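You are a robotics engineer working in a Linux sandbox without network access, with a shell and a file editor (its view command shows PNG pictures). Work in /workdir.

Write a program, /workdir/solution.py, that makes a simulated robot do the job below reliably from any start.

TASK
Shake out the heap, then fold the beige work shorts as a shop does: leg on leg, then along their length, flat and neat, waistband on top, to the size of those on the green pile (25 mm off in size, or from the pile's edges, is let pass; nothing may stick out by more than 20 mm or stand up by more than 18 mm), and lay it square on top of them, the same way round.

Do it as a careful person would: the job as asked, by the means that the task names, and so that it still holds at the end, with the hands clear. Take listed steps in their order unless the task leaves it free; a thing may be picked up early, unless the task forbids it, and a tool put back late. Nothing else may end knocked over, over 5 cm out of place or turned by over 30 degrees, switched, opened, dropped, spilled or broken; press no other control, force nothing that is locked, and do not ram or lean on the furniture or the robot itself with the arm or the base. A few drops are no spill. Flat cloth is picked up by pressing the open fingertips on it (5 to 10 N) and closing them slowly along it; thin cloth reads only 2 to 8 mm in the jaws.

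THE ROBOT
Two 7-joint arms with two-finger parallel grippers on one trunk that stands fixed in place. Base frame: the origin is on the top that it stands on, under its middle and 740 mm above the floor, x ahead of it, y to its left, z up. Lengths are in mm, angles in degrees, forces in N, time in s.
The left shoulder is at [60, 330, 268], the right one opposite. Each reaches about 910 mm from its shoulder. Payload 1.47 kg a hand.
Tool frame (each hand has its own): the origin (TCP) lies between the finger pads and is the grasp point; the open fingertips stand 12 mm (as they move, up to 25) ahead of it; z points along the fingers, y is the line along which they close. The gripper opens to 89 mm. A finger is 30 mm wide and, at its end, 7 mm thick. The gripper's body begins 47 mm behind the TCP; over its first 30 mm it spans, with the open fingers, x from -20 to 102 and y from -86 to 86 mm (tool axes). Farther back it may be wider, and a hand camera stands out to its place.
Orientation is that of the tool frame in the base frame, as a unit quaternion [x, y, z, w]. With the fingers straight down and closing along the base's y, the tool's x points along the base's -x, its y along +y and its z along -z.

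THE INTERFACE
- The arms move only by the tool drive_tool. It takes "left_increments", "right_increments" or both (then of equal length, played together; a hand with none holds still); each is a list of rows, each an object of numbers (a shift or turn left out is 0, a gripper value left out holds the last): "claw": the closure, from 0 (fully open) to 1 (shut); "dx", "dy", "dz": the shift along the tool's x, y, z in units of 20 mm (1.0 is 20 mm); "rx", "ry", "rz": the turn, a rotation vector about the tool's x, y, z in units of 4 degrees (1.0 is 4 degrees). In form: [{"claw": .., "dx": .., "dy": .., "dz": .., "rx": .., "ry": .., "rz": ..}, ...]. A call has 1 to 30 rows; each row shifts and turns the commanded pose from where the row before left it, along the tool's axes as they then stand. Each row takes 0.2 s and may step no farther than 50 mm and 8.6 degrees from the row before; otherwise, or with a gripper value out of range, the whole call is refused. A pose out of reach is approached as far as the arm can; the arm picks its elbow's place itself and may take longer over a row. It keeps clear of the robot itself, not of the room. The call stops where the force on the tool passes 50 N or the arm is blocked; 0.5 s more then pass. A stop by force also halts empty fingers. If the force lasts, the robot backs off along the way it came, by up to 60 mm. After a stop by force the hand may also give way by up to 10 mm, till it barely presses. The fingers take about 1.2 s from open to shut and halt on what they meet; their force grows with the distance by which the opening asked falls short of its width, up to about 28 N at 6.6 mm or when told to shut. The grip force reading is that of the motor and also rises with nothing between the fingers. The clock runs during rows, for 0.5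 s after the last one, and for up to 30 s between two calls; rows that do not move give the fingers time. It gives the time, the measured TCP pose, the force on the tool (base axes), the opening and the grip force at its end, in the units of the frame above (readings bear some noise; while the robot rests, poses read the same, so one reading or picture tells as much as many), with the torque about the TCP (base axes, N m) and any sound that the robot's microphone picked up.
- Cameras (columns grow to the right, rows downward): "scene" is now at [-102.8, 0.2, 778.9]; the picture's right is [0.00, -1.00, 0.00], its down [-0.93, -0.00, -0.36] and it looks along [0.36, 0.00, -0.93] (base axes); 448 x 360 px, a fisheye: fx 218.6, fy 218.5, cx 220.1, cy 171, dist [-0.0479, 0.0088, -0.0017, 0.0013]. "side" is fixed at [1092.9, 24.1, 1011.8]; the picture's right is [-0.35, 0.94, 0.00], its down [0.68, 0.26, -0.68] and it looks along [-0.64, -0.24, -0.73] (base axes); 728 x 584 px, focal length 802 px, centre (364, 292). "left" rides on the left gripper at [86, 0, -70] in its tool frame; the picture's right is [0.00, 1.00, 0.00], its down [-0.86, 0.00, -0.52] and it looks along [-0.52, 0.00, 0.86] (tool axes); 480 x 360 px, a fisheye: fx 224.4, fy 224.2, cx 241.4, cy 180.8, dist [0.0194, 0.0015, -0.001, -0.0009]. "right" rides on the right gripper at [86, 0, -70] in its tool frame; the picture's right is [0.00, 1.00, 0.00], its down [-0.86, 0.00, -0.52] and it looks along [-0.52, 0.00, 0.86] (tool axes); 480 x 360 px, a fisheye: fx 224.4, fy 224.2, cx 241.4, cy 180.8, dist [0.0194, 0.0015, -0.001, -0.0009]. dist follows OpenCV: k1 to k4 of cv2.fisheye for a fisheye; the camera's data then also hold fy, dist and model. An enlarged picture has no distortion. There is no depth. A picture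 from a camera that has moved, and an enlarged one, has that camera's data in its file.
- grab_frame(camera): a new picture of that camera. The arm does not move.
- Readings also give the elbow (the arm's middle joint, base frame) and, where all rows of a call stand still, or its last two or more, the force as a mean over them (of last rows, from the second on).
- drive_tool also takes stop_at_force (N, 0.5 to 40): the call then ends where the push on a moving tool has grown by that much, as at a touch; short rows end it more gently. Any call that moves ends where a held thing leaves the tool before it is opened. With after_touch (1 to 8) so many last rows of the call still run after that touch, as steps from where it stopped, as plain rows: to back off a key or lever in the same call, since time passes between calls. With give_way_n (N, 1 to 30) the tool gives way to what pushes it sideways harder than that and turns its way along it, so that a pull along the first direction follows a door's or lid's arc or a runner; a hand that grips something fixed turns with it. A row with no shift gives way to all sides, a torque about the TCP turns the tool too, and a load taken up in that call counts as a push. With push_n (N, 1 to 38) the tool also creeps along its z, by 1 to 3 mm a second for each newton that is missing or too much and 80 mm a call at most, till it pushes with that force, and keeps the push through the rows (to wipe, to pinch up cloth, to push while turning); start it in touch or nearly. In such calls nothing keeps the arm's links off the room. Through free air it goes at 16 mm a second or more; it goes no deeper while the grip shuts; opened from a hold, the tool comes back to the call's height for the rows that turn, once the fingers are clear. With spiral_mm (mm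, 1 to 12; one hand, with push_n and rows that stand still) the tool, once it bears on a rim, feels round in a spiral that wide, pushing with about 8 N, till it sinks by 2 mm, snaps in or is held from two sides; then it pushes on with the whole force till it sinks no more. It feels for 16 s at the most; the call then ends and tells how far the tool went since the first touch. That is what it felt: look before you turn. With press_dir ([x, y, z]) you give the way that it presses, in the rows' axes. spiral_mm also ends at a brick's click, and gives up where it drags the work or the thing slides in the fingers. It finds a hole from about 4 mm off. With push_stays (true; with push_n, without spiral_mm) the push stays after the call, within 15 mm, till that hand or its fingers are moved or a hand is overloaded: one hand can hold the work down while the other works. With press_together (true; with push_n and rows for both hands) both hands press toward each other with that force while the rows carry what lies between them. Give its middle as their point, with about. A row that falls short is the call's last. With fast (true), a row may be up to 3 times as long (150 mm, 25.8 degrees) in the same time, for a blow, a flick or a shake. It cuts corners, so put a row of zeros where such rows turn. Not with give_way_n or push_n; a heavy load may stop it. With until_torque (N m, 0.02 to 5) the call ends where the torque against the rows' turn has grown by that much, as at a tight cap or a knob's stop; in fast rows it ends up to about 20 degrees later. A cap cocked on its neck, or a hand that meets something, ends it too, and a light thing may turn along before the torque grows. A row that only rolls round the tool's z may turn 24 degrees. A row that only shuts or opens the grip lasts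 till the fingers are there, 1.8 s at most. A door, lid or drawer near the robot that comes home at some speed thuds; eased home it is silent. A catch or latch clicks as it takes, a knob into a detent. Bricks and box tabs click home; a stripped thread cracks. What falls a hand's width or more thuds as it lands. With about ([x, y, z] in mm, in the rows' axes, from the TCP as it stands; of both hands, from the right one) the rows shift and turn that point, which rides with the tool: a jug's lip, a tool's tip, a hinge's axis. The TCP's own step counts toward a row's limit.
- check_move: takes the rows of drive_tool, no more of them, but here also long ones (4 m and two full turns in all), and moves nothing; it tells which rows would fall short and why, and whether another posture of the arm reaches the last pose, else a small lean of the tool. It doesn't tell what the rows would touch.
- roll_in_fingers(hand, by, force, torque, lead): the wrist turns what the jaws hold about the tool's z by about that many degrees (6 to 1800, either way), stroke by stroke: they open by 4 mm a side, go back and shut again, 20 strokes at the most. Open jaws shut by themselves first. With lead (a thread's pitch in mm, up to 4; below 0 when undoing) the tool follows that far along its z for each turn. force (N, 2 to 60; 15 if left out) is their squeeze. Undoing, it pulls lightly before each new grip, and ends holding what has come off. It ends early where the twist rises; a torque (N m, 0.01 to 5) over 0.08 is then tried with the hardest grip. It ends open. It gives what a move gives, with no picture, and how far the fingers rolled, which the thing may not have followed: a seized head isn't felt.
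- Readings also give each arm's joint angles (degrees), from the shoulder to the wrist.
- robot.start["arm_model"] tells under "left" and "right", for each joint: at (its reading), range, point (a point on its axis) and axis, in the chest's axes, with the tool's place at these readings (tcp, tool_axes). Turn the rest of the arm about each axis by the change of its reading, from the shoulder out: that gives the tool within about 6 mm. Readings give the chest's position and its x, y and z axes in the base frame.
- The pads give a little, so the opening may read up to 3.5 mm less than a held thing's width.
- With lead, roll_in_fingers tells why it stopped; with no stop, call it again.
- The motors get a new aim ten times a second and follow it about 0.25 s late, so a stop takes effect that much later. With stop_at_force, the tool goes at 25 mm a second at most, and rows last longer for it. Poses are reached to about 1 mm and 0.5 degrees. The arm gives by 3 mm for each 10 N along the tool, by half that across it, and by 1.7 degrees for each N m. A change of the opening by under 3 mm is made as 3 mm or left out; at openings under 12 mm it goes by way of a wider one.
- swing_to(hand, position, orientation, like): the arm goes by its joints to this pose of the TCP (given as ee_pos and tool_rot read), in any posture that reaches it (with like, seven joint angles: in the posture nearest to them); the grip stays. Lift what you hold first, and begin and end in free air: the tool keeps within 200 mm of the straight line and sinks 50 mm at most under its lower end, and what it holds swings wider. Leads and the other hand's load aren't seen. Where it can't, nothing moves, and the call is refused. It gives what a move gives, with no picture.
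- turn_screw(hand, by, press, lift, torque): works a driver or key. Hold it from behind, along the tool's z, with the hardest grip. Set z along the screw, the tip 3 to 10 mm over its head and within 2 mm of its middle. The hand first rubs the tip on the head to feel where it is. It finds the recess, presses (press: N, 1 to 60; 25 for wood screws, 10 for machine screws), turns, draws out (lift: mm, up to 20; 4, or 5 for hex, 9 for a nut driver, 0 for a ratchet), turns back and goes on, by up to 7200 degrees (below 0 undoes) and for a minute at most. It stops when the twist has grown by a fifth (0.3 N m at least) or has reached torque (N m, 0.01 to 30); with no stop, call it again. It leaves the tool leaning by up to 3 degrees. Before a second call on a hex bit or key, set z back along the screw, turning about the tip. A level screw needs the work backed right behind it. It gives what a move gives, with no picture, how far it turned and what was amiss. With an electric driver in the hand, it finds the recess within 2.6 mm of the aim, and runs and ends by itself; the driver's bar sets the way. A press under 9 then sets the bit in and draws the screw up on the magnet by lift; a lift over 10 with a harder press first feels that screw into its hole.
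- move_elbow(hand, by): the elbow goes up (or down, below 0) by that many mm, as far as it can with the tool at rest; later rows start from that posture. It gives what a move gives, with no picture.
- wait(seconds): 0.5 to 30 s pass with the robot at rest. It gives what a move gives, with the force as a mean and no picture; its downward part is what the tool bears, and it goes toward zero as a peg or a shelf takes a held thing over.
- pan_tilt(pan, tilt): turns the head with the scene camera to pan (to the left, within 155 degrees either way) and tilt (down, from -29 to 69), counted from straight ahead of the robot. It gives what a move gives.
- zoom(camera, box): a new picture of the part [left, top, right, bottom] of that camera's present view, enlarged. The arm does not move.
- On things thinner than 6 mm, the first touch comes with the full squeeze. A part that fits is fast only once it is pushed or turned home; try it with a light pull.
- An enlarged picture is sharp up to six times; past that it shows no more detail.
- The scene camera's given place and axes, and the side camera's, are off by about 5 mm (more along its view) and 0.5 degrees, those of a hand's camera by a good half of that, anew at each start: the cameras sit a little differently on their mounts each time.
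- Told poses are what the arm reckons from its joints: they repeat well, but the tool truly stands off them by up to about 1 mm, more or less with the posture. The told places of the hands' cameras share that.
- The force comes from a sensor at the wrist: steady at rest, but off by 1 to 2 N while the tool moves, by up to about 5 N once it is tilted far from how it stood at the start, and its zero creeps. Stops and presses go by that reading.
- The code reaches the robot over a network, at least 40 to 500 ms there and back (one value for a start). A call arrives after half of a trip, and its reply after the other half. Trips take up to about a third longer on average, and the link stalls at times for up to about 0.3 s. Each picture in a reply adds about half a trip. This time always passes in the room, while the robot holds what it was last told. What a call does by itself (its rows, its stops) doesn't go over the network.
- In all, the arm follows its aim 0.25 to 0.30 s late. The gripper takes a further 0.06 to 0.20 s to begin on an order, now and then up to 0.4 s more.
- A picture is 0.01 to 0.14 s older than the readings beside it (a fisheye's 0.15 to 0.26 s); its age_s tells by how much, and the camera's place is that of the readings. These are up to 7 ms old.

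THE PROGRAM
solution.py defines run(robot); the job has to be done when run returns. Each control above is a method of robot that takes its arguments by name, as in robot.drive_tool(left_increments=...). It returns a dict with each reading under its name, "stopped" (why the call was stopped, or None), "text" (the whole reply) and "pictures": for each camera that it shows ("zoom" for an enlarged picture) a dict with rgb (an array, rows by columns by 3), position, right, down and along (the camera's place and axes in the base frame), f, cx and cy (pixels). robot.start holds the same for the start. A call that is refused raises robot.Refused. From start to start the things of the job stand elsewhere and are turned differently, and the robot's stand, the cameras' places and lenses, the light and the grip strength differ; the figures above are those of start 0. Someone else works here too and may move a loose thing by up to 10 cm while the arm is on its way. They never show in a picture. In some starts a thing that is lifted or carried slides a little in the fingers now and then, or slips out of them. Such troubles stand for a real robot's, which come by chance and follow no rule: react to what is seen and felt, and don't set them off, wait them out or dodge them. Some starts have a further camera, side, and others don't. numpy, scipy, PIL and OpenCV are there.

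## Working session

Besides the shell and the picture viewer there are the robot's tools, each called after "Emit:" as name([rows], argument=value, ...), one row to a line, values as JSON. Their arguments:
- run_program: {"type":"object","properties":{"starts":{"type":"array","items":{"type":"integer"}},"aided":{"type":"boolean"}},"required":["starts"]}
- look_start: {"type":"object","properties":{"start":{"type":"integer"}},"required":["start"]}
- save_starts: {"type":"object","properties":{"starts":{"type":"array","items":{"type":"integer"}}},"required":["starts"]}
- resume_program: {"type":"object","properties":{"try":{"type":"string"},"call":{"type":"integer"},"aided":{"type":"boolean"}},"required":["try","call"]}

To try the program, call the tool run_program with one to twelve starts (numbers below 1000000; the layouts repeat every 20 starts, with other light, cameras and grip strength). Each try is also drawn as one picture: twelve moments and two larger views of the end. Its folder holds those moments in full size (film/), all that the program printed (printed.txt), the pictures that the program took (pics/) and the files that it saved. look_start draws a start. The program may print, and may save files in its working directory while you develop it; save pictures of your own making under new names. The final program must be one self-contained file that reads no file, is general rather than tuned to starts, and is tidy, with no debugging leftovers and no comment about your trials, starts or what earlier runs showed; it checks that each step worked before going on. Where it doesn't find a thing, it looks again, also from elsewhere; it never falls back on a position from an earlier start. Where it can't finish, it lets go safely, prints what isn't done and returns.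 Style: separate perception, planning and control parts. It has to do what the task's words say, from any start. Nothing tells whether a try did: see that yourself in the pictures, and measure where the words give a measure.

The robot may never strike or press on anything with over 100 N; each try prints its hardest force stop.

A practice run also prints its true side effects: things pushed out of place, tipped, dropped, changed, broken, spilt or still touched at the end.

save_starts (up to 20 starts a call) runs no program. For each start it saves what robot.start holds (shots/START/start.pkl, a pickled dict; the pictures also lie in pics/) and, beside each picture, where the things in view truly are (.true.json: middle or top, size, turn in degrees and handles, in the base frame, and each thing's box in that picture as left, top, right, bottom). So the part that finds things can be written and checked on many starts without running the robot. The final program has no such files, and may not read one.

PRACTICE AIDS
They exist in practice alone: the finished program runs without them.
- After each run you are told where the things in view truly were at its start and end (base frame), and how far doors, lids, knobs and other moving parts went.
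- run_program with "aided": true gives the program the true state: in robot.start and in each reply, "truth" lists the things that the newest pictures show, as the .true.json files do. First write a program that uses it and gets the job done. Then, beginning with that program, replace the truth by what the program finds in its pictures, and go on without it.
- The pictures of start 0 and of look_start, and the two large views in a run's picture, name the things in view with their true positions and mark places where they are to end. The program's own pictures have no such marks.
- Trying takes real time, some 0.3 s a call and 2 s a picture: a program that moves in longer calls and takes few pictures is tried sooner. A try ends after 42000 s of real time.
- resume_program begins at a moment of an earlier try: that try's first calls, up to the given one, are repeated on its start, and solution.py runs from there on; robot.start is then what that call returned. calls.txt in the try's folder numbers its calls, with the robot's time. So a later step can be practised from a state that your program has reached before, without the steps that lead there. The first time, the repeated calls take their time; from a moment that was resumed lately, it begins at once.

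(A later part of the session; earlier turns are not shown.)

Emit:
run_program(starts=[0,1,2,4,5,7,9,11,12,15,17,19], aided=true)

```text
start 0: the program ran to its end; ended at 95 s after 54 calls; force stops 0; side effects: none; picture: runs/015_start0/film.png
truly, at the start (base frame, mm): beige work shorts middle [409.0, -185.0, 30.0], its own corners (two of the hem, then the upper outer ends) [[458.0, -198.0, 1.0], [464.0, -87.0, 1.0], [350.0, -54.0, 4.0], [312.0, -192.0, 3.0]], the middle of its top edge [394.0, -102.0, 1.0], 19% lying open
truly, at the end (base frame, mm): beige work shorts middle [409.0, -160.0, 14.0], its own corners (two of the hem, then the upper outer ends) [[386.0, -280.0, 2.0], [269.0, -281.0, 2.0], [395.0, 128.0, 7.0], [375.0, -138.0, 2.0]], the middle of its top edge [468.0, 32.0, 1.0], 48% lying open; folded green shorts middle [455.0, 492.0, 24.0], turned 93.0 degrees; duster middle [216.0, 554.0, 19.0], its own corners [[298.0, 500.0, 4.0], [230.0, 561.0, 1.0], [246.0, 602.0, 25.0], [134.0, 445.0, 2.0]], 28% lying open; folded green shorts middle [463.0, 492.0, 8.0], turned 90.0 degrees

start 1: the program ran to its end; ended at 94 s after 45 calls; force stops 0; side effects: none; picture: runs/015_start1/film.png
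truly, at the start (base frame, mm): beige work shorts middle [344.0, -260.0, 30.0], its own corners (two of the hem, then the upper outer ends) [[394.0, -266.0, 1.0], [384.0, -155.0, 1.0], [267.0, -138.0, 4.0], [248.0, -281.0, 3.0]], the middle of its top edge [317.0, -180.0, 1.0], 19% lying open
truly, at the end (base frame, mm): beige work shorts middle [397.0, -136.0, 19.0], its own corners (two of the hem, then the upper outer ends) [[513.0, -26.0, 2.0], [399.0, -135.0, 1.0], [381.0, -253.0, 1.0], [375.0, -307.0, 29.0]], the middle of its top edge [468.0, -264.0, 2.0], 28% lying open; folded green shorts middle [385.0, 450.0, 24.0], turned 85.0 degrees; folded green shorts middle [392.0, 445.0, 8.0], turned 82.0 degrees; duster middle [116.0, 554.0, 19.0], its own corners [[198.0, 500.0, 4.0], [130.0, 561.0, 1.0], [146.0, 602.0, 25.0], [34.0, 445.0, 2.0]], 28% lying open

start 2: the program ran to its end; ended at 104 s after 51 calls; force stops 0; side effects: work shorts on the floor; kit cloth was pushed out of place; picture: runs/015_start2/film.png
truly, at the start (base frame, mm): beige work shorts middle [338.0, -270.0, 30.0], its own corners (two of the hem, then the upper outer ends) [[388.0, -273.0, 1.0], [369.0, -163.0, 1.0], [251.0, -155.0, 4.0], [244.0, -299.0, 3.0]], the middle of its top edge [304.0, -193.0, 1.0], 19% lying open
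truly, at the end (base frame, mm): beige work shorts middle [630.0, 47.0, -717.0], its own corners (two of the hem, then the upper outer ends) [[565.0, 83.0, -739.0], [870.0, 87.0, -727.0], [530.0, 117.0, -710.0], [583.0, -52.0, -738.0]], the middle of its top edge [482.0, 6.0, -738.0], 28% lying open; folded green shorts middle [390.0, 431.0, 24.0], turned 95.0 degrees; folded green shorts middle [397.0, 430.0, 8.0], turned 92.0 degrees

start 4: the program ran to its end; ended at 99 s after 48 calls; force stops 0; side effects: none; picture: runs/015_start4/film.png
truly, at the start (base frame, mm): beige work shorts middle [516.0, -269.0, 30.0], its own corners (two of the hem, then the upper outer ends) [[565.0, -280.0, 1.0], [564.0, -168.0, 1.0], [449.0, -142.0, 4.0], [419.0, -283.0, 3.0]], the middle of its top edge [495.0, -188.0, 1.0], 19% lying open
truly, at the end (base frame, mm): beige work shorts middle [396.0, -19.0, 17.0], its own corners (two of the hem, then the upper outer ends) [[398.0, 150.0, 18.0], [471.0, -29.0, 2.0], [476.0, 14.0, 4.0], [421.0, -289.0, 7.0]], the middle of its top edge [481.0, -107.0, 2.0], 32% lying open; folded green shorts middle [465.0, 500.0, 24.0], turned 97.0 degrees; duster middle [216.0, 554.0, 19.0], its own corners [[298.0, 500.0, 4.0], [230.0, 561.0, 1.0], [246.0, 603.0, 25.0], [134.0, 445.0, 2.0]], 28% lying open; folded green shorts middle [471.0, 498.0, 8.0], turned 95.0 degrees

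start 5: the program ran to its end; ended at 112 s after 64 calls; force stops 0; side effects: none; picture: runs/015_start5/film.png
truly, at the start (base frame, mm): beige work shorts middle [480.0, -251.0, 30.0], its own corners (two of the hem, then the upper outer ends) [[523.0, -277.0, 1.0], [560.0, -172.0, 1.0], [460.0, -109.0, 4.0], [385.0, -231.0, 3.0]], the middle of its top edge [489.0, -167.0, 1.0], 19% lying open
truly, at the end (base frame, mm): beige work shorts middle [431.0, -15.0, 16.0], its own corners (two of the hem, then the upper outer ends) [[393.0, -315.0, 21.0], [535.0, -77.0, 1.0], [494.0, -4.0, 1.0], [389.0, 146.0, 30.0]], the middle of its top edge [477.0, 96.0, 5.0], 33% lying open; duster middle [216.0, 554.0, 19.0], its own corners [[298.0, 500.0, 4.0], [230.0, 561.0, 1.0], [246.0, 603.0, 25.0], [134.0, 445.0, 2.0]], 28% lying open; folded green shorts middle [486.0, 466.0, 24.0], turned 90.0 degrees; folded green shorts middle [494.0, 468.0, 8.0], turned 88.0 degrees

start 7: the program ran to its end; ended at 118 s after 66 calls; force stops 0; side effects: none; picture: runs/015_start7/film.png
truly, at the start (base frame, mm): beige work shorts middle [451.0, -267.0, 30.0], its own corners (two of the hem, then the upper outer ends) [[499.0, -255.0, 1.0], [451.0, -154.0, 1.0], [335.0, -181.0, 4.0], [369.0, -320.0, 3.0]], the middle of its top edge [397.0, -201.0, 1.0], 19% lying open
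truly, at the end (base frame, mm): beige work shorts middle [412.0, -170.0, 15.0], its own corners (two of the hem, then the upper outer ends) [[442.0, -197.0, 1.0], [337.0, -296.0, 25.0], [399.0, 132.0, 16.0], [452.0, -208.0, 4.0]], the middle of its top edge [415.0, -49.0, 2.0], 36% lying open; duster middle [216.0, 554.0, 19.0], its own corners [[298.0, 500.0, 4.0], [230.0, 561.0, 1.0], [246.0, 603.0, 25.0], [134.0, 445.0, 2.0]], 28% lying open; folded green shorts middle [474.0, 388.0, 24.0], turned 93.0 degrees; folded green shorts middle [482.0, 389.0, 8.0], turned 90.0 degrees

start 9: the program ran to its end; ended at 95 s after 51 calls; force stops 0; side effects: work shorts on the floor; picture: runs/015_start9/film.png
truly, at the start (base frame, mm): beige work shorts middle [374.0, -209.0, 30.0], its own corners (two of the hem, then the upper outer ends) [[424.0, -211.0, 1.0], [403.0, -101.0, 1.0], [285.0, -96.0, 4.0], [281.0, -240.0, 3.0]], the middle of its top edge [339.0, -133.0, 1.0], 19% lying open
truly, at the end (base frame, mm): beige work shorts middle [634.0, 54.0, -715.0], its own corners (two of the hem, then the upper outer ends) [[535.0, -82.0, -738.0], [593.0, 115.0, -739.0], [575.0, 168.0, -690.0], [842.0, 59.0, -724.0]], the middle of its top edge [696.0, 59.0, -704.0], 25% lying open; folded green shorts middle [368.0, 475.0, 24.0], turned 88.0 degrees; folded green shorts middle [376.0, 474.0, 8.0], turned 85.0 degrees; duster middle [116.0, 554.0, 19.0], its own corners [[198.0, 500.0, 4.0], [130.0, 561.0, 1.0], [146.0, 603.0, 25.0], [34.0, 445.0, 2.0]], 28% lying open

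start 11: the program ran to its end; ended at 66 s after 36 calls; force stops 0; side effects: work shorts on the floor; picture: runs/015_start11/film.png
truly, at the start (base frame, mm): beige work shorts middle [375.0, -180.0, 30.0], its own corners (two of the hem, then the upper outer ends) [[420.0, -200.0, 1.0], [444.0, -91.0, 1.0], [337.0, -41.0, 4.0], [277.0, -172.0, 3.0]], the middle of its top edge [372.0, -96.0, 1.0], 19% lying open
truly, at the end (base frame, mm): beige work shorts middle [699.0, 38.0, -721.0], its own corners (two of the hem, then the upper outer ends) [[657.0, -56.0, -738.0], [615.0, 127.0, -739.0], [655.0, -145.0, -727.0], [908.0, 75.0, -737.0]], the middle of its top edge [790.0, -73.0, -738.0], 31% lying open; folded green shorts middle [421.0, 422.0, 24.0], turned 91.0 degrees; folded green shorts middle [429.0, 424.0, 8.0], turned 88.0 degrees; duster middle [166.0, 554.0, 19.0], its own corners [[248.0, 500.0, 4.0], [180.0, 561.0, 1.0], [196.0, 602.0, 25.0], [84.0, 445.0, 2.0]], 28% lying open

start 12: the program ran to its end; ended at 131 s after 64 calls; force stops 0; side effects: work shorts on the floor; kit cloth was pushed out of place; picture: runs/015_start12/film.png
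truly, at the start (base frame, mm): beige work shorts middle [394.0, -250.0, 30.0], its own corners (two of the hem, then the upper outer ends) [[443.0, -239.0, 1.0], [398.0, -137.0, 1.0], [282.0, -159.0, 4.0], [311.0, -300.0, 3.0]], the middle of its top edge [343.0, -183.0, 1.0], 19% lying open
truly, at the end (base frame, mm): beige work shorts middle [646.0, 41.0, -721.0], its own corners (two of the hem, then the upper outer ends) [[629.0, -33.0, -739.0], [569.0, 105.0, -739.0], [602.0, -147.0, -723.0], [860.0, 59.0, -738.0]], the middle of its top edge [741.0, -84.0, -729.0], 32% lying open; folded green shorts middle [405.0, 449.0, 24.0], turned 91.0 degrees; folded green shorts middle [413.0, 451.0, 8.0], turned 88.0 degrees

start 15: the program ran to its end; ended at 86 s after 44 calls; force stops 0; side effects: none; picture: runs/015_start15/film.png
truly, at the start (base frame, mm): beige work shorts middle [311.0, -196.0, 30.0], its own corners (two of the hem, then the upper outer ends) [[361.0, -200.0, 1.0], [346.0, -89.0, 1.0], [228.0, -79.0, 4.0], [217.0, -222.0, 3.0]], the middle of its top edge [280.0, -118.0, 1.0], 19% lying open
truly, at the end (base frame, mm): beige work shorts middle [406.0, -140.0, 16.0], its own corners (two of the hem, then the upper outer ends) [[461.0, -288.0, 1.0], [280.0, 114.0, 6.0], [593.0, -72.0, 2.0], [490.0, -199.0, 2.0]], the middle of its top edge [503.0, -240.0, 3.0], 42% lying open; folded green shorts middle [372.0, 500.0, 24.0], turned 100.0 degrees; folded green shorts middle [378.0, 496.0, 8.0], turned 98.0 degrees; duster middle [116.0, 554.0, 19.0], its own corners [[198.0, 500.0, 4.0], [130.0, 561.0, 1.0], [146.0, 602.0, 25.0], [34.0, 445.0, 2.0]], 28% lying open

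start 17: the program ran to its end; ended at 115 s after 57 calls; force stops 0; side effects: none; picture: runs/015_start17/film.png
truly, at the start (base frame, mm): beige work shorts middle [336.0, -176.0, 30.0], its own corners (two of the hem, then the upper outer ends) [[385.0, -187.0, 1.0], [385.0, -75.0, 1.0], [270.0, -48.0, 4.0], [239.0, -189.0, 3.0]], the middle of its top edge [316.0, -94.0, 1.0], 19% lying open
truly, at the end (base frame, mm): beige work shorts middle [421.0, -152.0, 14.0], its own corners (two of the hem, then the upper outer ends) [[402.0, -320.0, 9.0], [414.0, -114.0, 1.0], [315.0, -222.0, 7.0], [386.0, 132.0, 13.0]], the middle of its top edge [342.0, -54.0, 2.0], 29% lying open; folded green shorts middle [366.0, 461.0, 24.0], turned 94.0 degrees; folded green shorts middle [374.0, 461.0, 8.0], turned 92.0 degrees; duster middle [116.0, 554.0, 19.0], its own corners [[198.0, 500.0, 4.0], [130.0, 561.0, 1.0], [146.0, 603.0, 25.0], [34.0, 445.0, 2.0]], 28% lying open

start 19: the program ran to its end; ended at 89 s after 46 calls; force stops 0; side effects: none; picture: runs/015_start19/film.png
truly, at the start (base frame, mm): beige work shorts middle [321.0, -200.0, 30.0], its own corners (two of the hem, then the upper outer ends) [[369.0, -188.0, 1.0], [320.0, -87.0, 1.0], [205.0, -114.0, 4.0], [239.0, -254.0, 3.0]], the middle of its top edge [267.0, -135.0, 1.0], 19% lying open
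truly, at the end (base frame, mm): beige work shorts middle [409.0, -162.0, 17.0], its own corners (two of the hem, then the upper outer ends) [[387.0, -249.0, 2.0], [413.0, 76.0, 1.0], [319.0, -89.0, 1.0], [407.0, -418.0, 9.0]], the middle of its top edge [306.0, -271.0, 12.0], 35% lying open; folded green shorts middle [390.0, 433.0, 24.0], turned 97.0 degrees; folded green shorts middle [397.0, 430.0, 8.0], turned 95.0 degrees; duster middle [116.0, 554.0, 19.0], its own corners [[198.0, 500.0, 4.0], [130.0, 561.0, 1.0], [146.0, 602.0, 25.0], [34.0, 445.0, 2.0]], 28% lying open
```

```bash
cd /workdir; grep -H "SETBACK" runs/015*/log.txt | cut -c1-200; python3 dev/v.py 4 .55 runs/015*/view02.png
```

```text
runs/015_start0/log.txt:SETBACK swing_to was refused: it found no way there; nothing moved
runs/015_start1/log.txt:SETBACK swing_to was refused: it found no way there; nothing moved
runs/015_start1/log.txt:SETBACK the left hand has lost the shorts
runs/015_start11/log.txt:SETBACK the shorts are not in sight
runs/015_start11/log.txt:SETBACK the shorts are not in sight
runs/015_start11/log.txt:SETBACK the shorts are not in sight
runs/015_start15/log.txt:SETBACK swing_to was refused: it found no way there; nothing moved
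runs/015_start15/log.txt:SETBACK the right hand has lost the shorts
runs/015_start17/log.txt:SETBACK the right hand has lost the shorts
runs/015_start19/log.txt:SETBACK swing_to was refused: it found no way there; nothing moved
runs/015_start19/log.txt:SETBACK the left hand has lost the shorts
runs/015_start2/log.txt:SETBACK swing_to was refused: it found no way there; nothing moved
runs/015_start2/log.txt:SETBACK the shorts are not in sight
runs/015_start4/log.txt:SETBACK the right hand has lost the shorts
runs/015_start4/log.txt:SETBACK the left hand has lost the shorts
runs/015_start9/log.txt:SETBACK the shorts are not in sight
runs/015_start9/log.txt:SETBACK the shorts are not in sight
```

View /workdir/tmp/m.png

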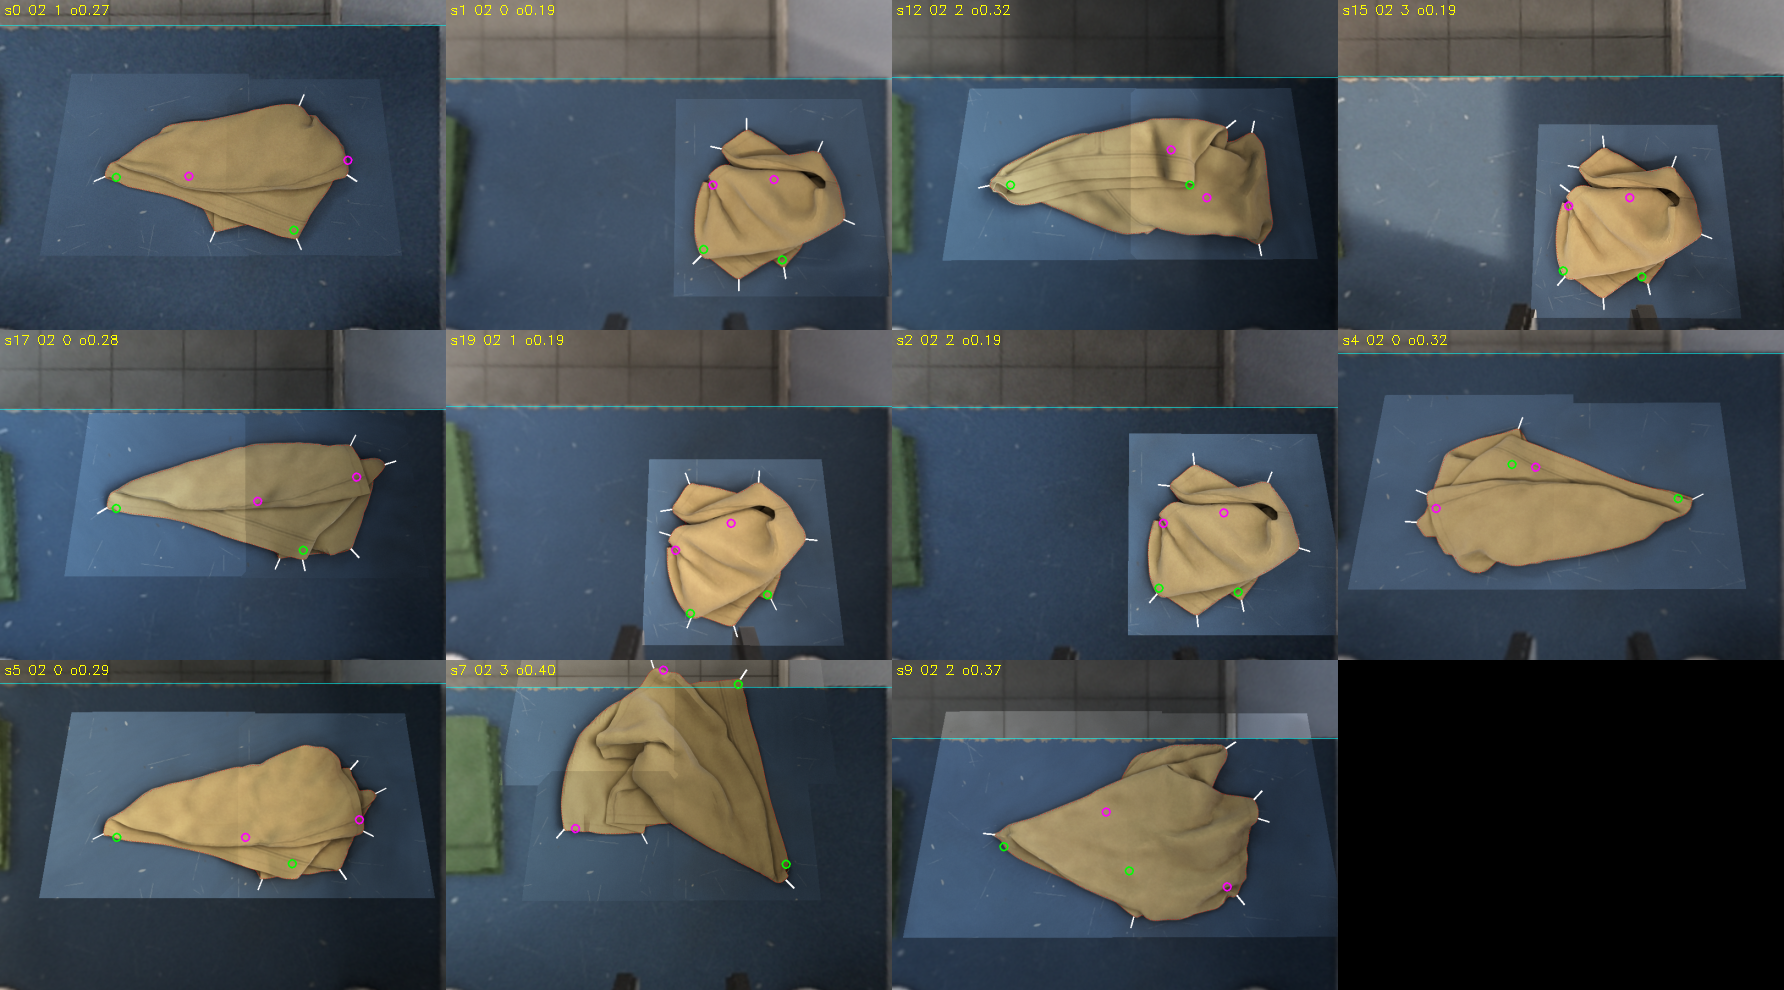

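```bash
cd /workdir; for s in 1 4 17 15 19; do echo "== $s"; grep -B3 "SETBACK" runs/015_start$s/log.txt | sed 's/F\[[^]]*\]//g' | cut -c1-190; done; for s in 2 9 11 12; do echo == $s; grep "grip\|own\|corner" runs/015_start$s/log.txt | cut -c1-150|tail -6; done; python3 dev/v.py 4 .55 $(ls runs/015_start{0,1,4,5,7,15,17,19}/view0[34].png)
```

```text
== 1
corner [ 233.6 -282.9] 106.7575670060638 d 14.482354993477422
grip left 50.0 [ 245.5 -281.2] [ 245.5 -281.2  200.   -81.8    0.     0. ] V 0 inward 8.192543316390065
t=15.0 r=15 swing L[330, 470, 400, 0, 0, 0]  w88.8 g0 m148 R[500, -330, 450, 0, 0, 0]  w88.8 g0 m54 
SETBACK swing_to was refused: it found no way there; nothing moved
--
t=31.5 r=41 drive L[264, -142, 39, -135, 0, 0]  w36.0 g0 m128 R[500, -330, 450, 0, 0, 0]  w30.5 g0 m54 
t=35.0 r=120 drive L[264, -143, 32, -135, 0, 0]  w0.0 g21 m128 R[500, -330, 450, 0, 0, 0]  w30.5 g0 m54 
t=36.2 r=147 drive L[264, -141, 36, -135, 0, 0]  w0.0 g20 m128 R[500, -330, 450, 0, 0, 0]  w30.5 g0 m54 
SETBACK the left hand has lost the shorts
== 4
t=57.0 r=500 drive L[330, 470, 400, 0, 0, 0]  w88.8 g0 m148 R[407, -304, 39, 24, 0, 0]  w35.6 g0 m87 
t=60.1 r=554 drive L[330, 470, 400, 0, 0, 0]  w88.8 g0 m148 R[408, -304, 28, 24, 0, 0]  w0.0 g20 m87 
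t=61.4 r=577 drive L[330, 470, 400, 0, 0, 0]  w88.8 g0 m148 R[408, -304, 33, 24, 0, 0]  w0.0 g20 m87 
SETBACK the right hand has lost the shorts
--
t=80.8 r=655 drive L[417, 160, 38, -22, 0, 0]  w36.0 g0 m116 R[500, -330, 450, 0, 0, 0]  w30.0 g0 m54 
t=83.5 r=686 drive L[417, 160, 30, -22, 0, 0]  w0.0 g22 m107 R[500, -330, 450, 0, 0, 0]  w30.0 g0 m54 
t=85.6 r=705 drive L[418, 159, 38, -22, 0, 0]  w0.0 g22 m114 R[500, -330, 450, 0, 0, 0]  w30.0 g0 m54 
SETBACK the left hand has lost the shorts
== 17
t=102.5 r=803 drive L[330, 470, 400, 0, 0, 0]  w29.6 g0 m147 R[386, -316, 38, -30, 0, 0]  w35.7 g0 m75 
t=105.0 r=824 drive L[330, 470, 400, 0, 0, 0]  w29.6 g0 m148 R[386, -316, 28, -30, 0, 0]  w0.0 g23 m74 
t=106.1 r=833 drive L[330, 470, 400, 0, 0, 0]  w29.6 g0 m148 R[386, -316, 37, -30, 0, 0]  w0.0 g22 m75 
SETBACK the right hand has lost the shorts
== 15
corner [ 204.1 -232.7] 106.16081657059253 d 16.73708740660225
grip left 50.0 [ 215.8 -230.2] [ 215.8 -230.2  200.   -78.3    0.     0. ] V 3 inward 11.731126528745127
t=15.0 r=14 swing L[330, 470, 400, 0, 0, 0]  w89.0 g0 m149 R[500, -330, 450, 0, 0, 0]  w89.0 g0 m54 
SETBACK swing_to was refused: it found no way there; nothing moved
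--
t=71.0 r=553 drive L[331, 469, 400, 0, 0, 0]  w30.1 g0 m148 R[489, -285, 38, 79, 0, 0]  w36.5 g0 m150 
t=73.5 r=595 drive L[331, 469, 400, 0, 0, 0]  w30.1 g0 m148 R[489, -284, 28, 79, 0, 0]  w0.0 g21 m150 
t=74.7 r=611 drive L[331, 469, 400, 0, 0, 0]  w30.1 g0 m148 R[489, -284, 36, 79, 0, 0]  w0.0 g21 m150 
SETBACK the right hand has lost the shorts
== 19
corner [ 229.8 -259.8] 109.41636870311895 d 10.897371884418558
grip left 50.0 [ 240.4 -254.3] [ 240.4 -254.3  200.   -62.6    0.     0. ] V 1 inward 27.35740288956752
t=14.7 r=15 swing L[330, 470, 400, 0, 0, 0]  w88.9 g0 m148 R[500, -331, 450, 0, 0, 0]  w88.9 g0 m54 
SETBACK swing_to was refused: it found no way there; nothing moved
--
t=73.1 r=593 drive L[403, 155, 38, -12, 0, 0]  w36.4 g0 m111 R[500, -330, 450, 0, 0, 0]  w29.9 g0 m54 
t=75.7 r=630 drive L[403, 155, 30, -12, 0, 0]  w0.0 g21 m104 R[500, -330, 450, 0, 0, 0]  w29.9 g0 m55 
t=76.8 r=646 drive L[403, 155, 38, -12, 0, 0]  w0.0 g20 m112 R[500, -330, 450, 0, 0, 0]  w29.9 g0 m54 
SETBACK the left hand has lost the shorts
== 2
grip left 50.0 [ 248.9 -159.3] [ 248.9 -159.3  200.  -131.7    0.     0. ] V 3 inward -41.68221134361876
   own [[383, -62, 57], [374, -89, 590], [423, 34, 379], [428, -182, 123]] neck [367.0, -71.0, 254.0] open 0.1 top 706.0
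   own [[565, 83, -739], [870, 87, -727], [530, 117, -710], [583, -52, -738]] neck [482.0, 6.0, -738.0] open 0.28 top -664.0
corner [197.2 511.1] 95.1437860605998 d 564.3867587533078
grip left 14.000000000161542 [185.6 514.1] [185.6 514.1 200.   75.3   0.    0. ] V 0 inward 165.25426797501848
   own [[565, 83, -739], [870, 87, -727], [530, 117, -710], [583, -52, -738]] neck [482.0, 6.0, -738.0] open 0.28 top -664.0
== 9
grip left 50.0 [ 279.4 -245.6] [ 279.4 -245.6  200.   -76.6    0.     0. ] V 2 inward 13.43624969246818
   own [[339, -117, 262], [448, -35, 48], [466, -6, 349], [429, -72, 695]] neck [416.0, -22.0, 511.0] open 0.11 top 712.0
   own [[308, -279, 2], [444, -59, 1], [337, -101, 1], [381, 127, 6]] neck [305.0, -38.0, 5.0] open 0.37 top 56.0
corner [402.6 144.1] 87.40036209208587 d 27.566951090404277
grip left 50.0 [401.4 132.2] [401.4 132.2 200.   -5.9   0.    0. ] V 3 inward -95.94700134923674
   own [[414, -145, 251], [385, -64, 56], [384, -35, 368], [413, -78, 684]] neck [375.0, -70.0, 492.0] open 0.13 top 708.0
== 11
   own [[420, -200, 1], [444, -91, 1], [337, -41, 4], [277, -172, 3]] neck [372.0, -96.0, 1.0] open 0.19 top 111.0
corner [ 263.7 -168.8] 106.6649618807682 d 13.694636294806003
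grip left 50.0 [ 275.5 -170.7] [ 275.5 -170.7  200.   -99.     0.     0. ] V 3 inward -8.952328606884768
   own [[430, -172, 255], [417, 6, 48], [371, -37, 353], [430, -85, 694]] neck [374.0, -88.0, 506.0] open 0.12 top 712.0
== 12
   own [[473, -157, 271], [374, -20, 51], [365, -29, 361], [432, -84, 700]] neck [367.0, -82.0, 518.0] open 0.12 top 710.0
   own [[629, -33, -739], [569, 105, -739], [602, -147, -723], [860, 59, -738]] neck [741.0, -84.0, -729.0] open 0.32 top -674.0
corner [198.9 504.7] 95.25144733863885 d 544.7073071548895
grip left 11.000000000178389 [187.3 507.7] [187.3 507.7 200.   75.1   0.    0. ] V 0 inward 165.14051363433694
   own [[629, -33, -739], [569, 105, -739], [602, -147, -723], [860, 59, -738]] neck [741.0, -84.0, -729.0] open 0.32 top -674.0
   own [[629, -33, -739], [569, 105, -739], [602, -147, -723], [860, 59, -738]] neck [741.0, -84.0, -729.0] open 0.32 top -674.0
```

View /workdir/tmp/m.png

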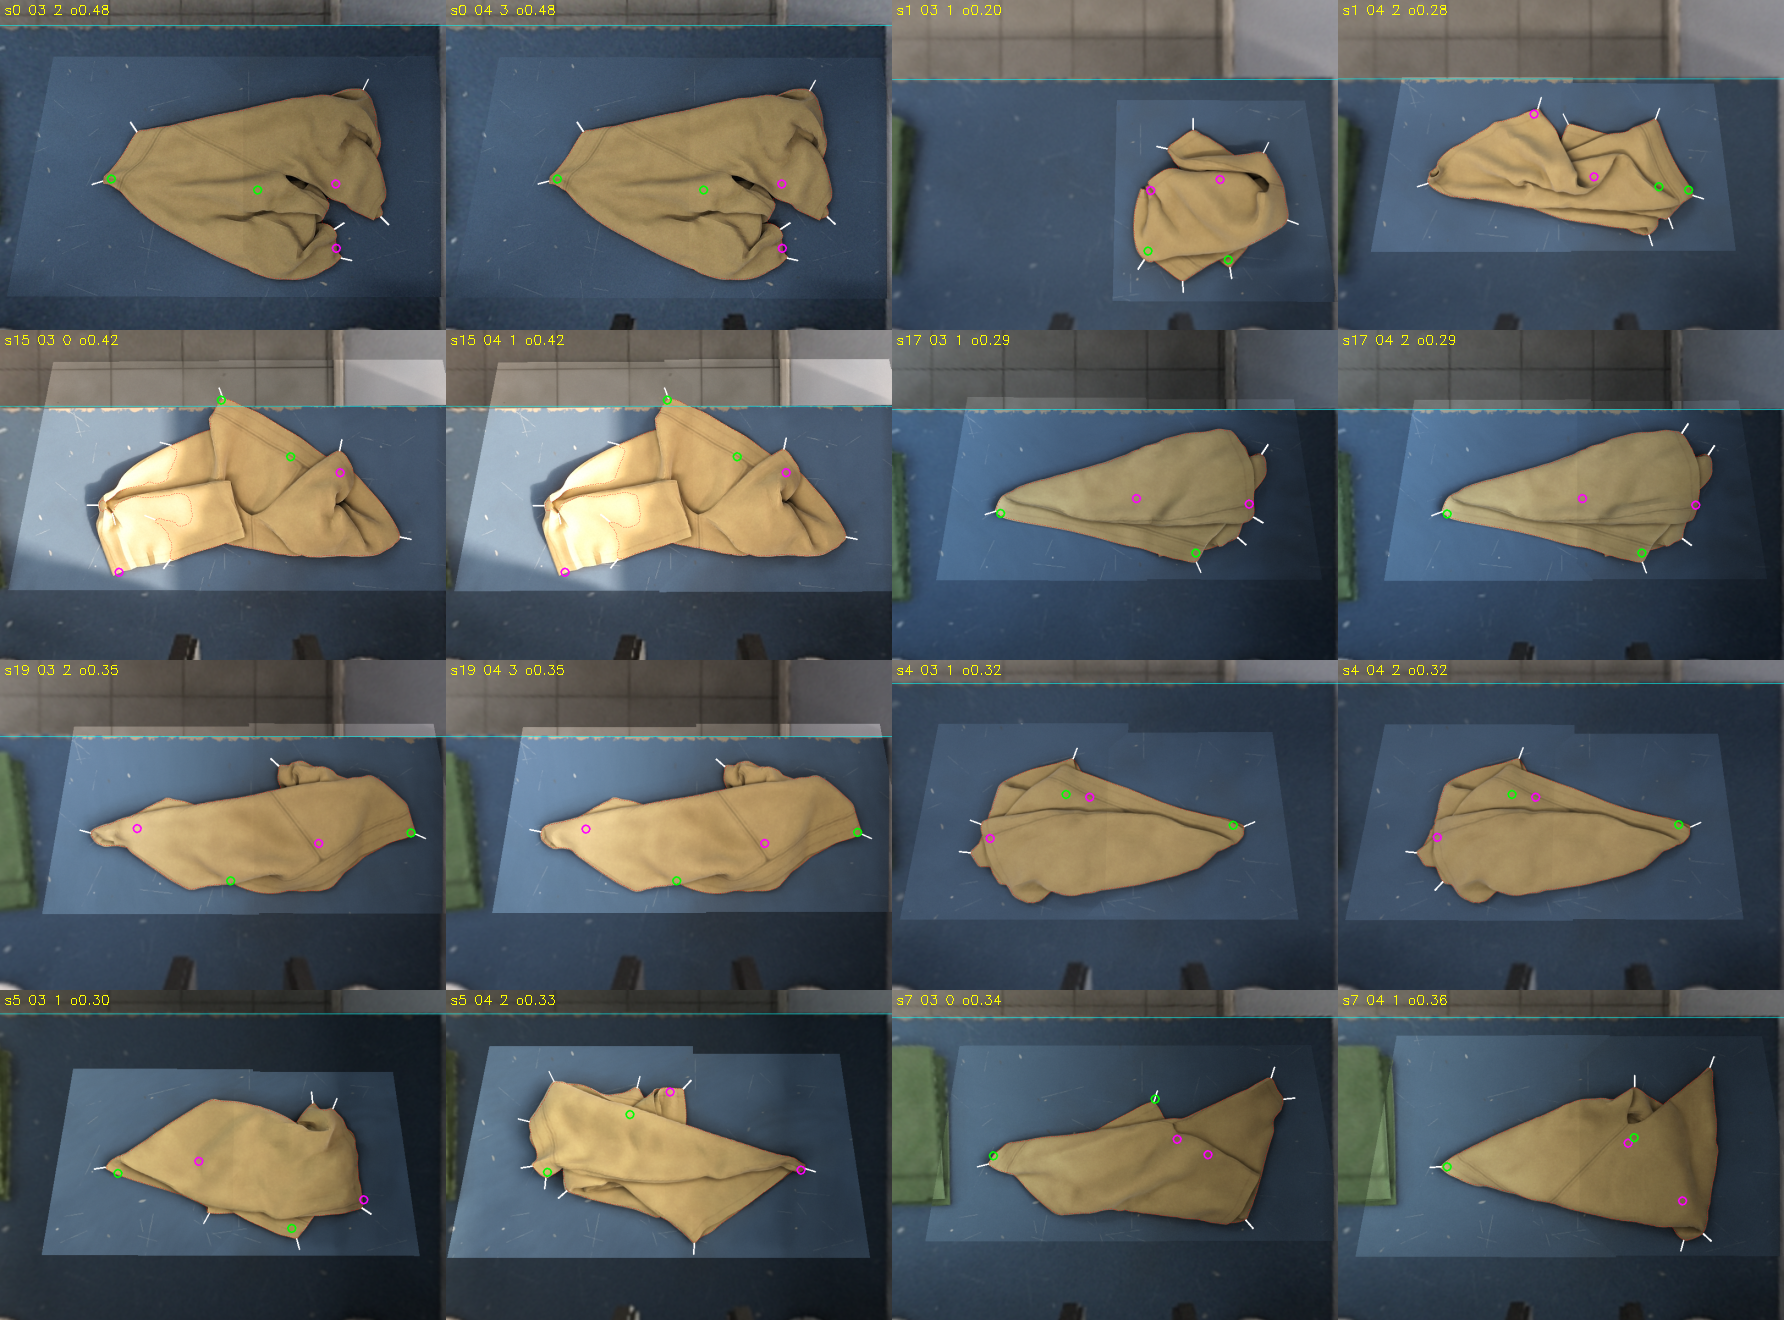

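```bash
cd /workdir; ls dev runs | head -100; cat dev/a_head.py
```

```text
dev:
a_head.py
b_see.py
base0.py
base1.py
c_arms.py
cam.py
ctl.py
d_job.py
kin.py
m.sh
mk.sh
mont.py
see1.py
t_guard.py
t_kin.py
v.py
x_exp.py
z_debug.py

runs:
002_start1
003_start0
004_start0
005_start0
006_start0
007_start0
008_start0
008_start1
008_start4
008_start5
009_start0
009_start1
009_start2
009_start3
009_start4
009_start5
009_start6
009_start7
010_start0
010_start10
010_start13
010_start14
010_start16
010_start3
010_start6
010_start8
011_start3
012_start10
013_start3
014_start0
014_start1
014_start11
014_start12
014_start15
014_start17
014_start19
014_start2
014_start4
014_start5
014_start7
014_start9
015_start0
015_start1
015_start11
015_start12
015_start15
015_start17
015_start19
015_start2
015_start4
015_start5
015_start7
015_start9
import cv2
import numpy as np
from scipy import ndimage as ndi
from scipy.spatial.transform import Rotation as Rot

HANDS = ('left', 'right')
BASE = {'left': np.array([60., 330.]), 'right': np.array([60., -330.])}
WALL_Y = -480.
HAND_OUTLINE = np.array([[0, 86, -60], [0, -86, -60], [115, 25, -70], [115, -25, -70]])
SEED = {'left': [11, -25, 0, 115, 0, 90, 0], 'right': [-60, -40, 55, 110, 32, 96, 0]}


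def unit(v):
    v = np.asarray(v, float)
    return v / (np.linalg.norm(v, axis=-1, keepdims=True) + 1e-9)


def heading(deg):
    return np.array([np.cos(np.radians(deg)), np.sin(np.radians(deg))])


def bearing(v):
    return np.degrees(np.arctan2(v[1], v[0]))


def near_angle(angle, to, period=360.):
    return to + (angle - to + period / 2) % period - period / 2


def pose(xy, z, yaw, lean=(0., 0.)):
    """A hand pose. yaw: where its camera side faces; lean: where the fingers point, in degrees off the plumb line."""
    return np.array([xy[0], xy[1], z, yaw, lean[0], lean[1]], float)


def reach(hand, xy, z, yaw, lean=(0., 0.)):
    """That pose, with the fingers leaning to or from the shoulder as much as the arm needs to get there."""
    out = np.asarray(xy, float) - BASE[hand]
    given = np.dot(lean, unit(out))
    extra = np.array(sorted(np.arange(-45., 91 - given), key=abs))
    sin, cos = np.sin(np.radians(given + extra)), np.cos(np.radians(given + extra))
    wrist = np.hypot(np.linalg.norm(out) - 247 * sin - 76 * cos, z - 268 + 247 * cos - 76 * sin)
    strain = np.maximum(0, np.maximum(wrist - 612, 200 - wrist))
    return pose(xy, z, yaw, lean + extra[np.argmin(strain)] * unit(out))


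def rotation(p):
    upright = Rot.from_euler('ZY', [p[3] + 180, 180], degrees=True)
    return Rot.from_rotvec([p[5], -p[4], 0], degrees=True) * upright


def pose_of(position, quaternion, yaw_near):
    turn = Rot.from_quat(quaternion)
    finger = turn.apply([0, 0, 1])
    lean = unit(finger[:2]) * np.degrees(np.arccos(np.clip(-finger[2], -1, 1)))
    side = (Rot.from_rotvec([-lean[1], lean[0], 0], degrees=True) * turn).apply([1, 0, 0])
    return pose(position, position[2], near_angle(bearing(side), yaw_near), lean)


def sample(ways, step, turn):
    """Cuts the hands' waypoints into equally many short steps."""
    paths = {hand: [] for hand in ways}
    for i in range(1, len(next(iter(ways.values())))):
        legs = {hand: way[i] - way[i - 1] for hand, way in ways.items()}
        n = max(max(np.linalg.norm(d[:3]) / step, (abs(d[3]) + np.linalg.norm(d[4:])) / turn) for d in legs.values())
        n = max(1, int(np.ceil(n)))
        for hand, d in legs.items():
            paths[hand] += [ways[hand][i - 1] + d * k / n for k in range(1, n + 1)]
    return paths


class Chain:
    """One arm's kinematics, to foresee where its elbow goes along a path."""

    def __init__(self, hand, start):
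        model, chest = start['arm_model'][hand], np.array(start['chest position'])
        self.hand = hand
        self.points, self.axes = np.array(model['point']) + chest, unit(model['axis'])
        self.zero, self.range = np.array(model['at']), np.array(model['range'])
        self.tcp, self.tool = np.array(model['tcp']) + chest, np.array(model['tool_axes']).T

    def forward(self, q):
        turns = Rot.from_rotvec(self.axes * np.radians(q - self.zero)[:, None]).as_matrix()
        frame, shift, points, axes = np.eye(3), np.zeros(3), [], []
        for point, axis, turn in zip(self.points, self.axes, turns):
            points.append(frame @ point + shift)
            axes.append(frame @ axis)
            shift, frame = shift + frame @ (point - turn @ point), frame @ turn
        return frame @ self.tcp + shift, frame @ self.tool, np.array(points), np.array(axes)

    def yaw_guess(self, q):
        """The hand's yaw, counted on past half a turn as the last joint is."""
        tcp, tool, _, _ = self.forward(np.r_[q[:6], 0])
        untwisted = pose_of(tcp, Rot.from_matrix(tool).as_quat(), bearing(tcp[:2] - BASE[self.hand]))
        return untwisted[3] + (q[6] if self.hand == 'left' else -q[6])

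    def solve(self, q, target, rounds=3, elbow_y=None):
        """Least joint motion to the target, if asked with the elbow at elbow_y. Gives the joints and the miss."""
        goal = rotation(target).as_matrix()
        for _ in range(rounds):
            tcp, tool, points, axes = self.forward(q)
            error = np.r_[(target[:3] - tcp) / 300, Rot.from_matrix(goal @ tool.T).as_rotvec()]
            jac = np.vstack([np.cross(axes, tcp - points).T / 300, axes.T])
            if elbow_y is not None:
                error = np.r_[error, (elbow_y - points[3, 1]) / 600]
                jac = np.vstack([jac, np.r_[np.cross(axes[:3], points[3] - points[:3])[:, 1] / 600, np.zeros(4)]])
            step = np.degrees(jac.T @ np.linalg.solve(jac @ jac.T + 1e-4 * np.eye(len(jac)), error))
            q = np.clip(q + step * min(1, 20 / (np.abs(step).max() + 1e-9)), *self.range.T)
        return q, 300 * np.linalg.norm(error[:6])

    def room(self, q):
        """How far (about mm) this posture is from the wall, the head's pole, the table and the joints' ends."""
        tcp, tool, points, axes = self.forward(q)
        hand = tcp + HAND_OUTLINE @ tool.T
        elbow, housing = points[3], points[3] - 70 * axes[3]
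        links = np.vstack([np.linspace(housing, points[4], 5), np.linspace(elbow, points[4], 5), points[6]])
        ends = np.minimum(q - self.range[:, 0], self.range[:, 1] - q).min()
        return min(links[:, 1].min() - 45 - WALL_Y, np.hypot(links[:, 0], links[:, 1]).min() - 70,
                   hand[:, 1].min() - WALL_Y - 10, elbow[2] - 200, 8 * (ends - 3), 5 * (q[3] - 25), 5 * (q[5] - 5))

    def room_along(self, q, path):
        least = self.room(q)
        for target in path:
            q, miss = self.solve(q, target)
            least = min(least, self.room(q), 100 - 20 * miss)
        return least

    def postures(self, target):
        """Elbow-up postures that reach the target, with the elbow at different places."""
        q = np.array(SEED[self.hand], float)
        tcp, tool, points, _ = self.forward(q)
        seed = pose_of(tcp, Rot.from_matrix(tool).as_quat(), 0)
        twist = np.clip(seed[3] - target[3], -170, 170)
        q[6] += twist if self.hand == 'right' else -twist
        seed[3] -= twist
        for between in np.linspace(seed, target, 12):
            q, _ = self.solve(q, between, 3, points[3, 1] if self.hand == 'right' else None)
        middle = self.forward(q)[2][3, 1]
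        found = [self.solve(q, target, 10, middle + shift)[0] for shift in range(-100, 101, 25)]
        return [self.solve(q, target)[0] for q in found]

    def best_posture(self, ways, now=None):
        """The posture to begin these waypoints in, and the least room along them."""
        path = sample({self.hand: np.array([ways[0], *ways])}, 60, 15)[self.hand]
        options = []
        for q in self.postures(ways[0]):
            room = self.room_along(q, path)
            if now is not None:
                room = min(room, min(self.room(k) for k in np.linspace(now, q, 8)[1:]) + 15)
            options.append((min(room, 70) - .05 * abs(q[4]), room, q))
        _, room, q = max(options, key=lambda option: option[0])
        return q, room
```

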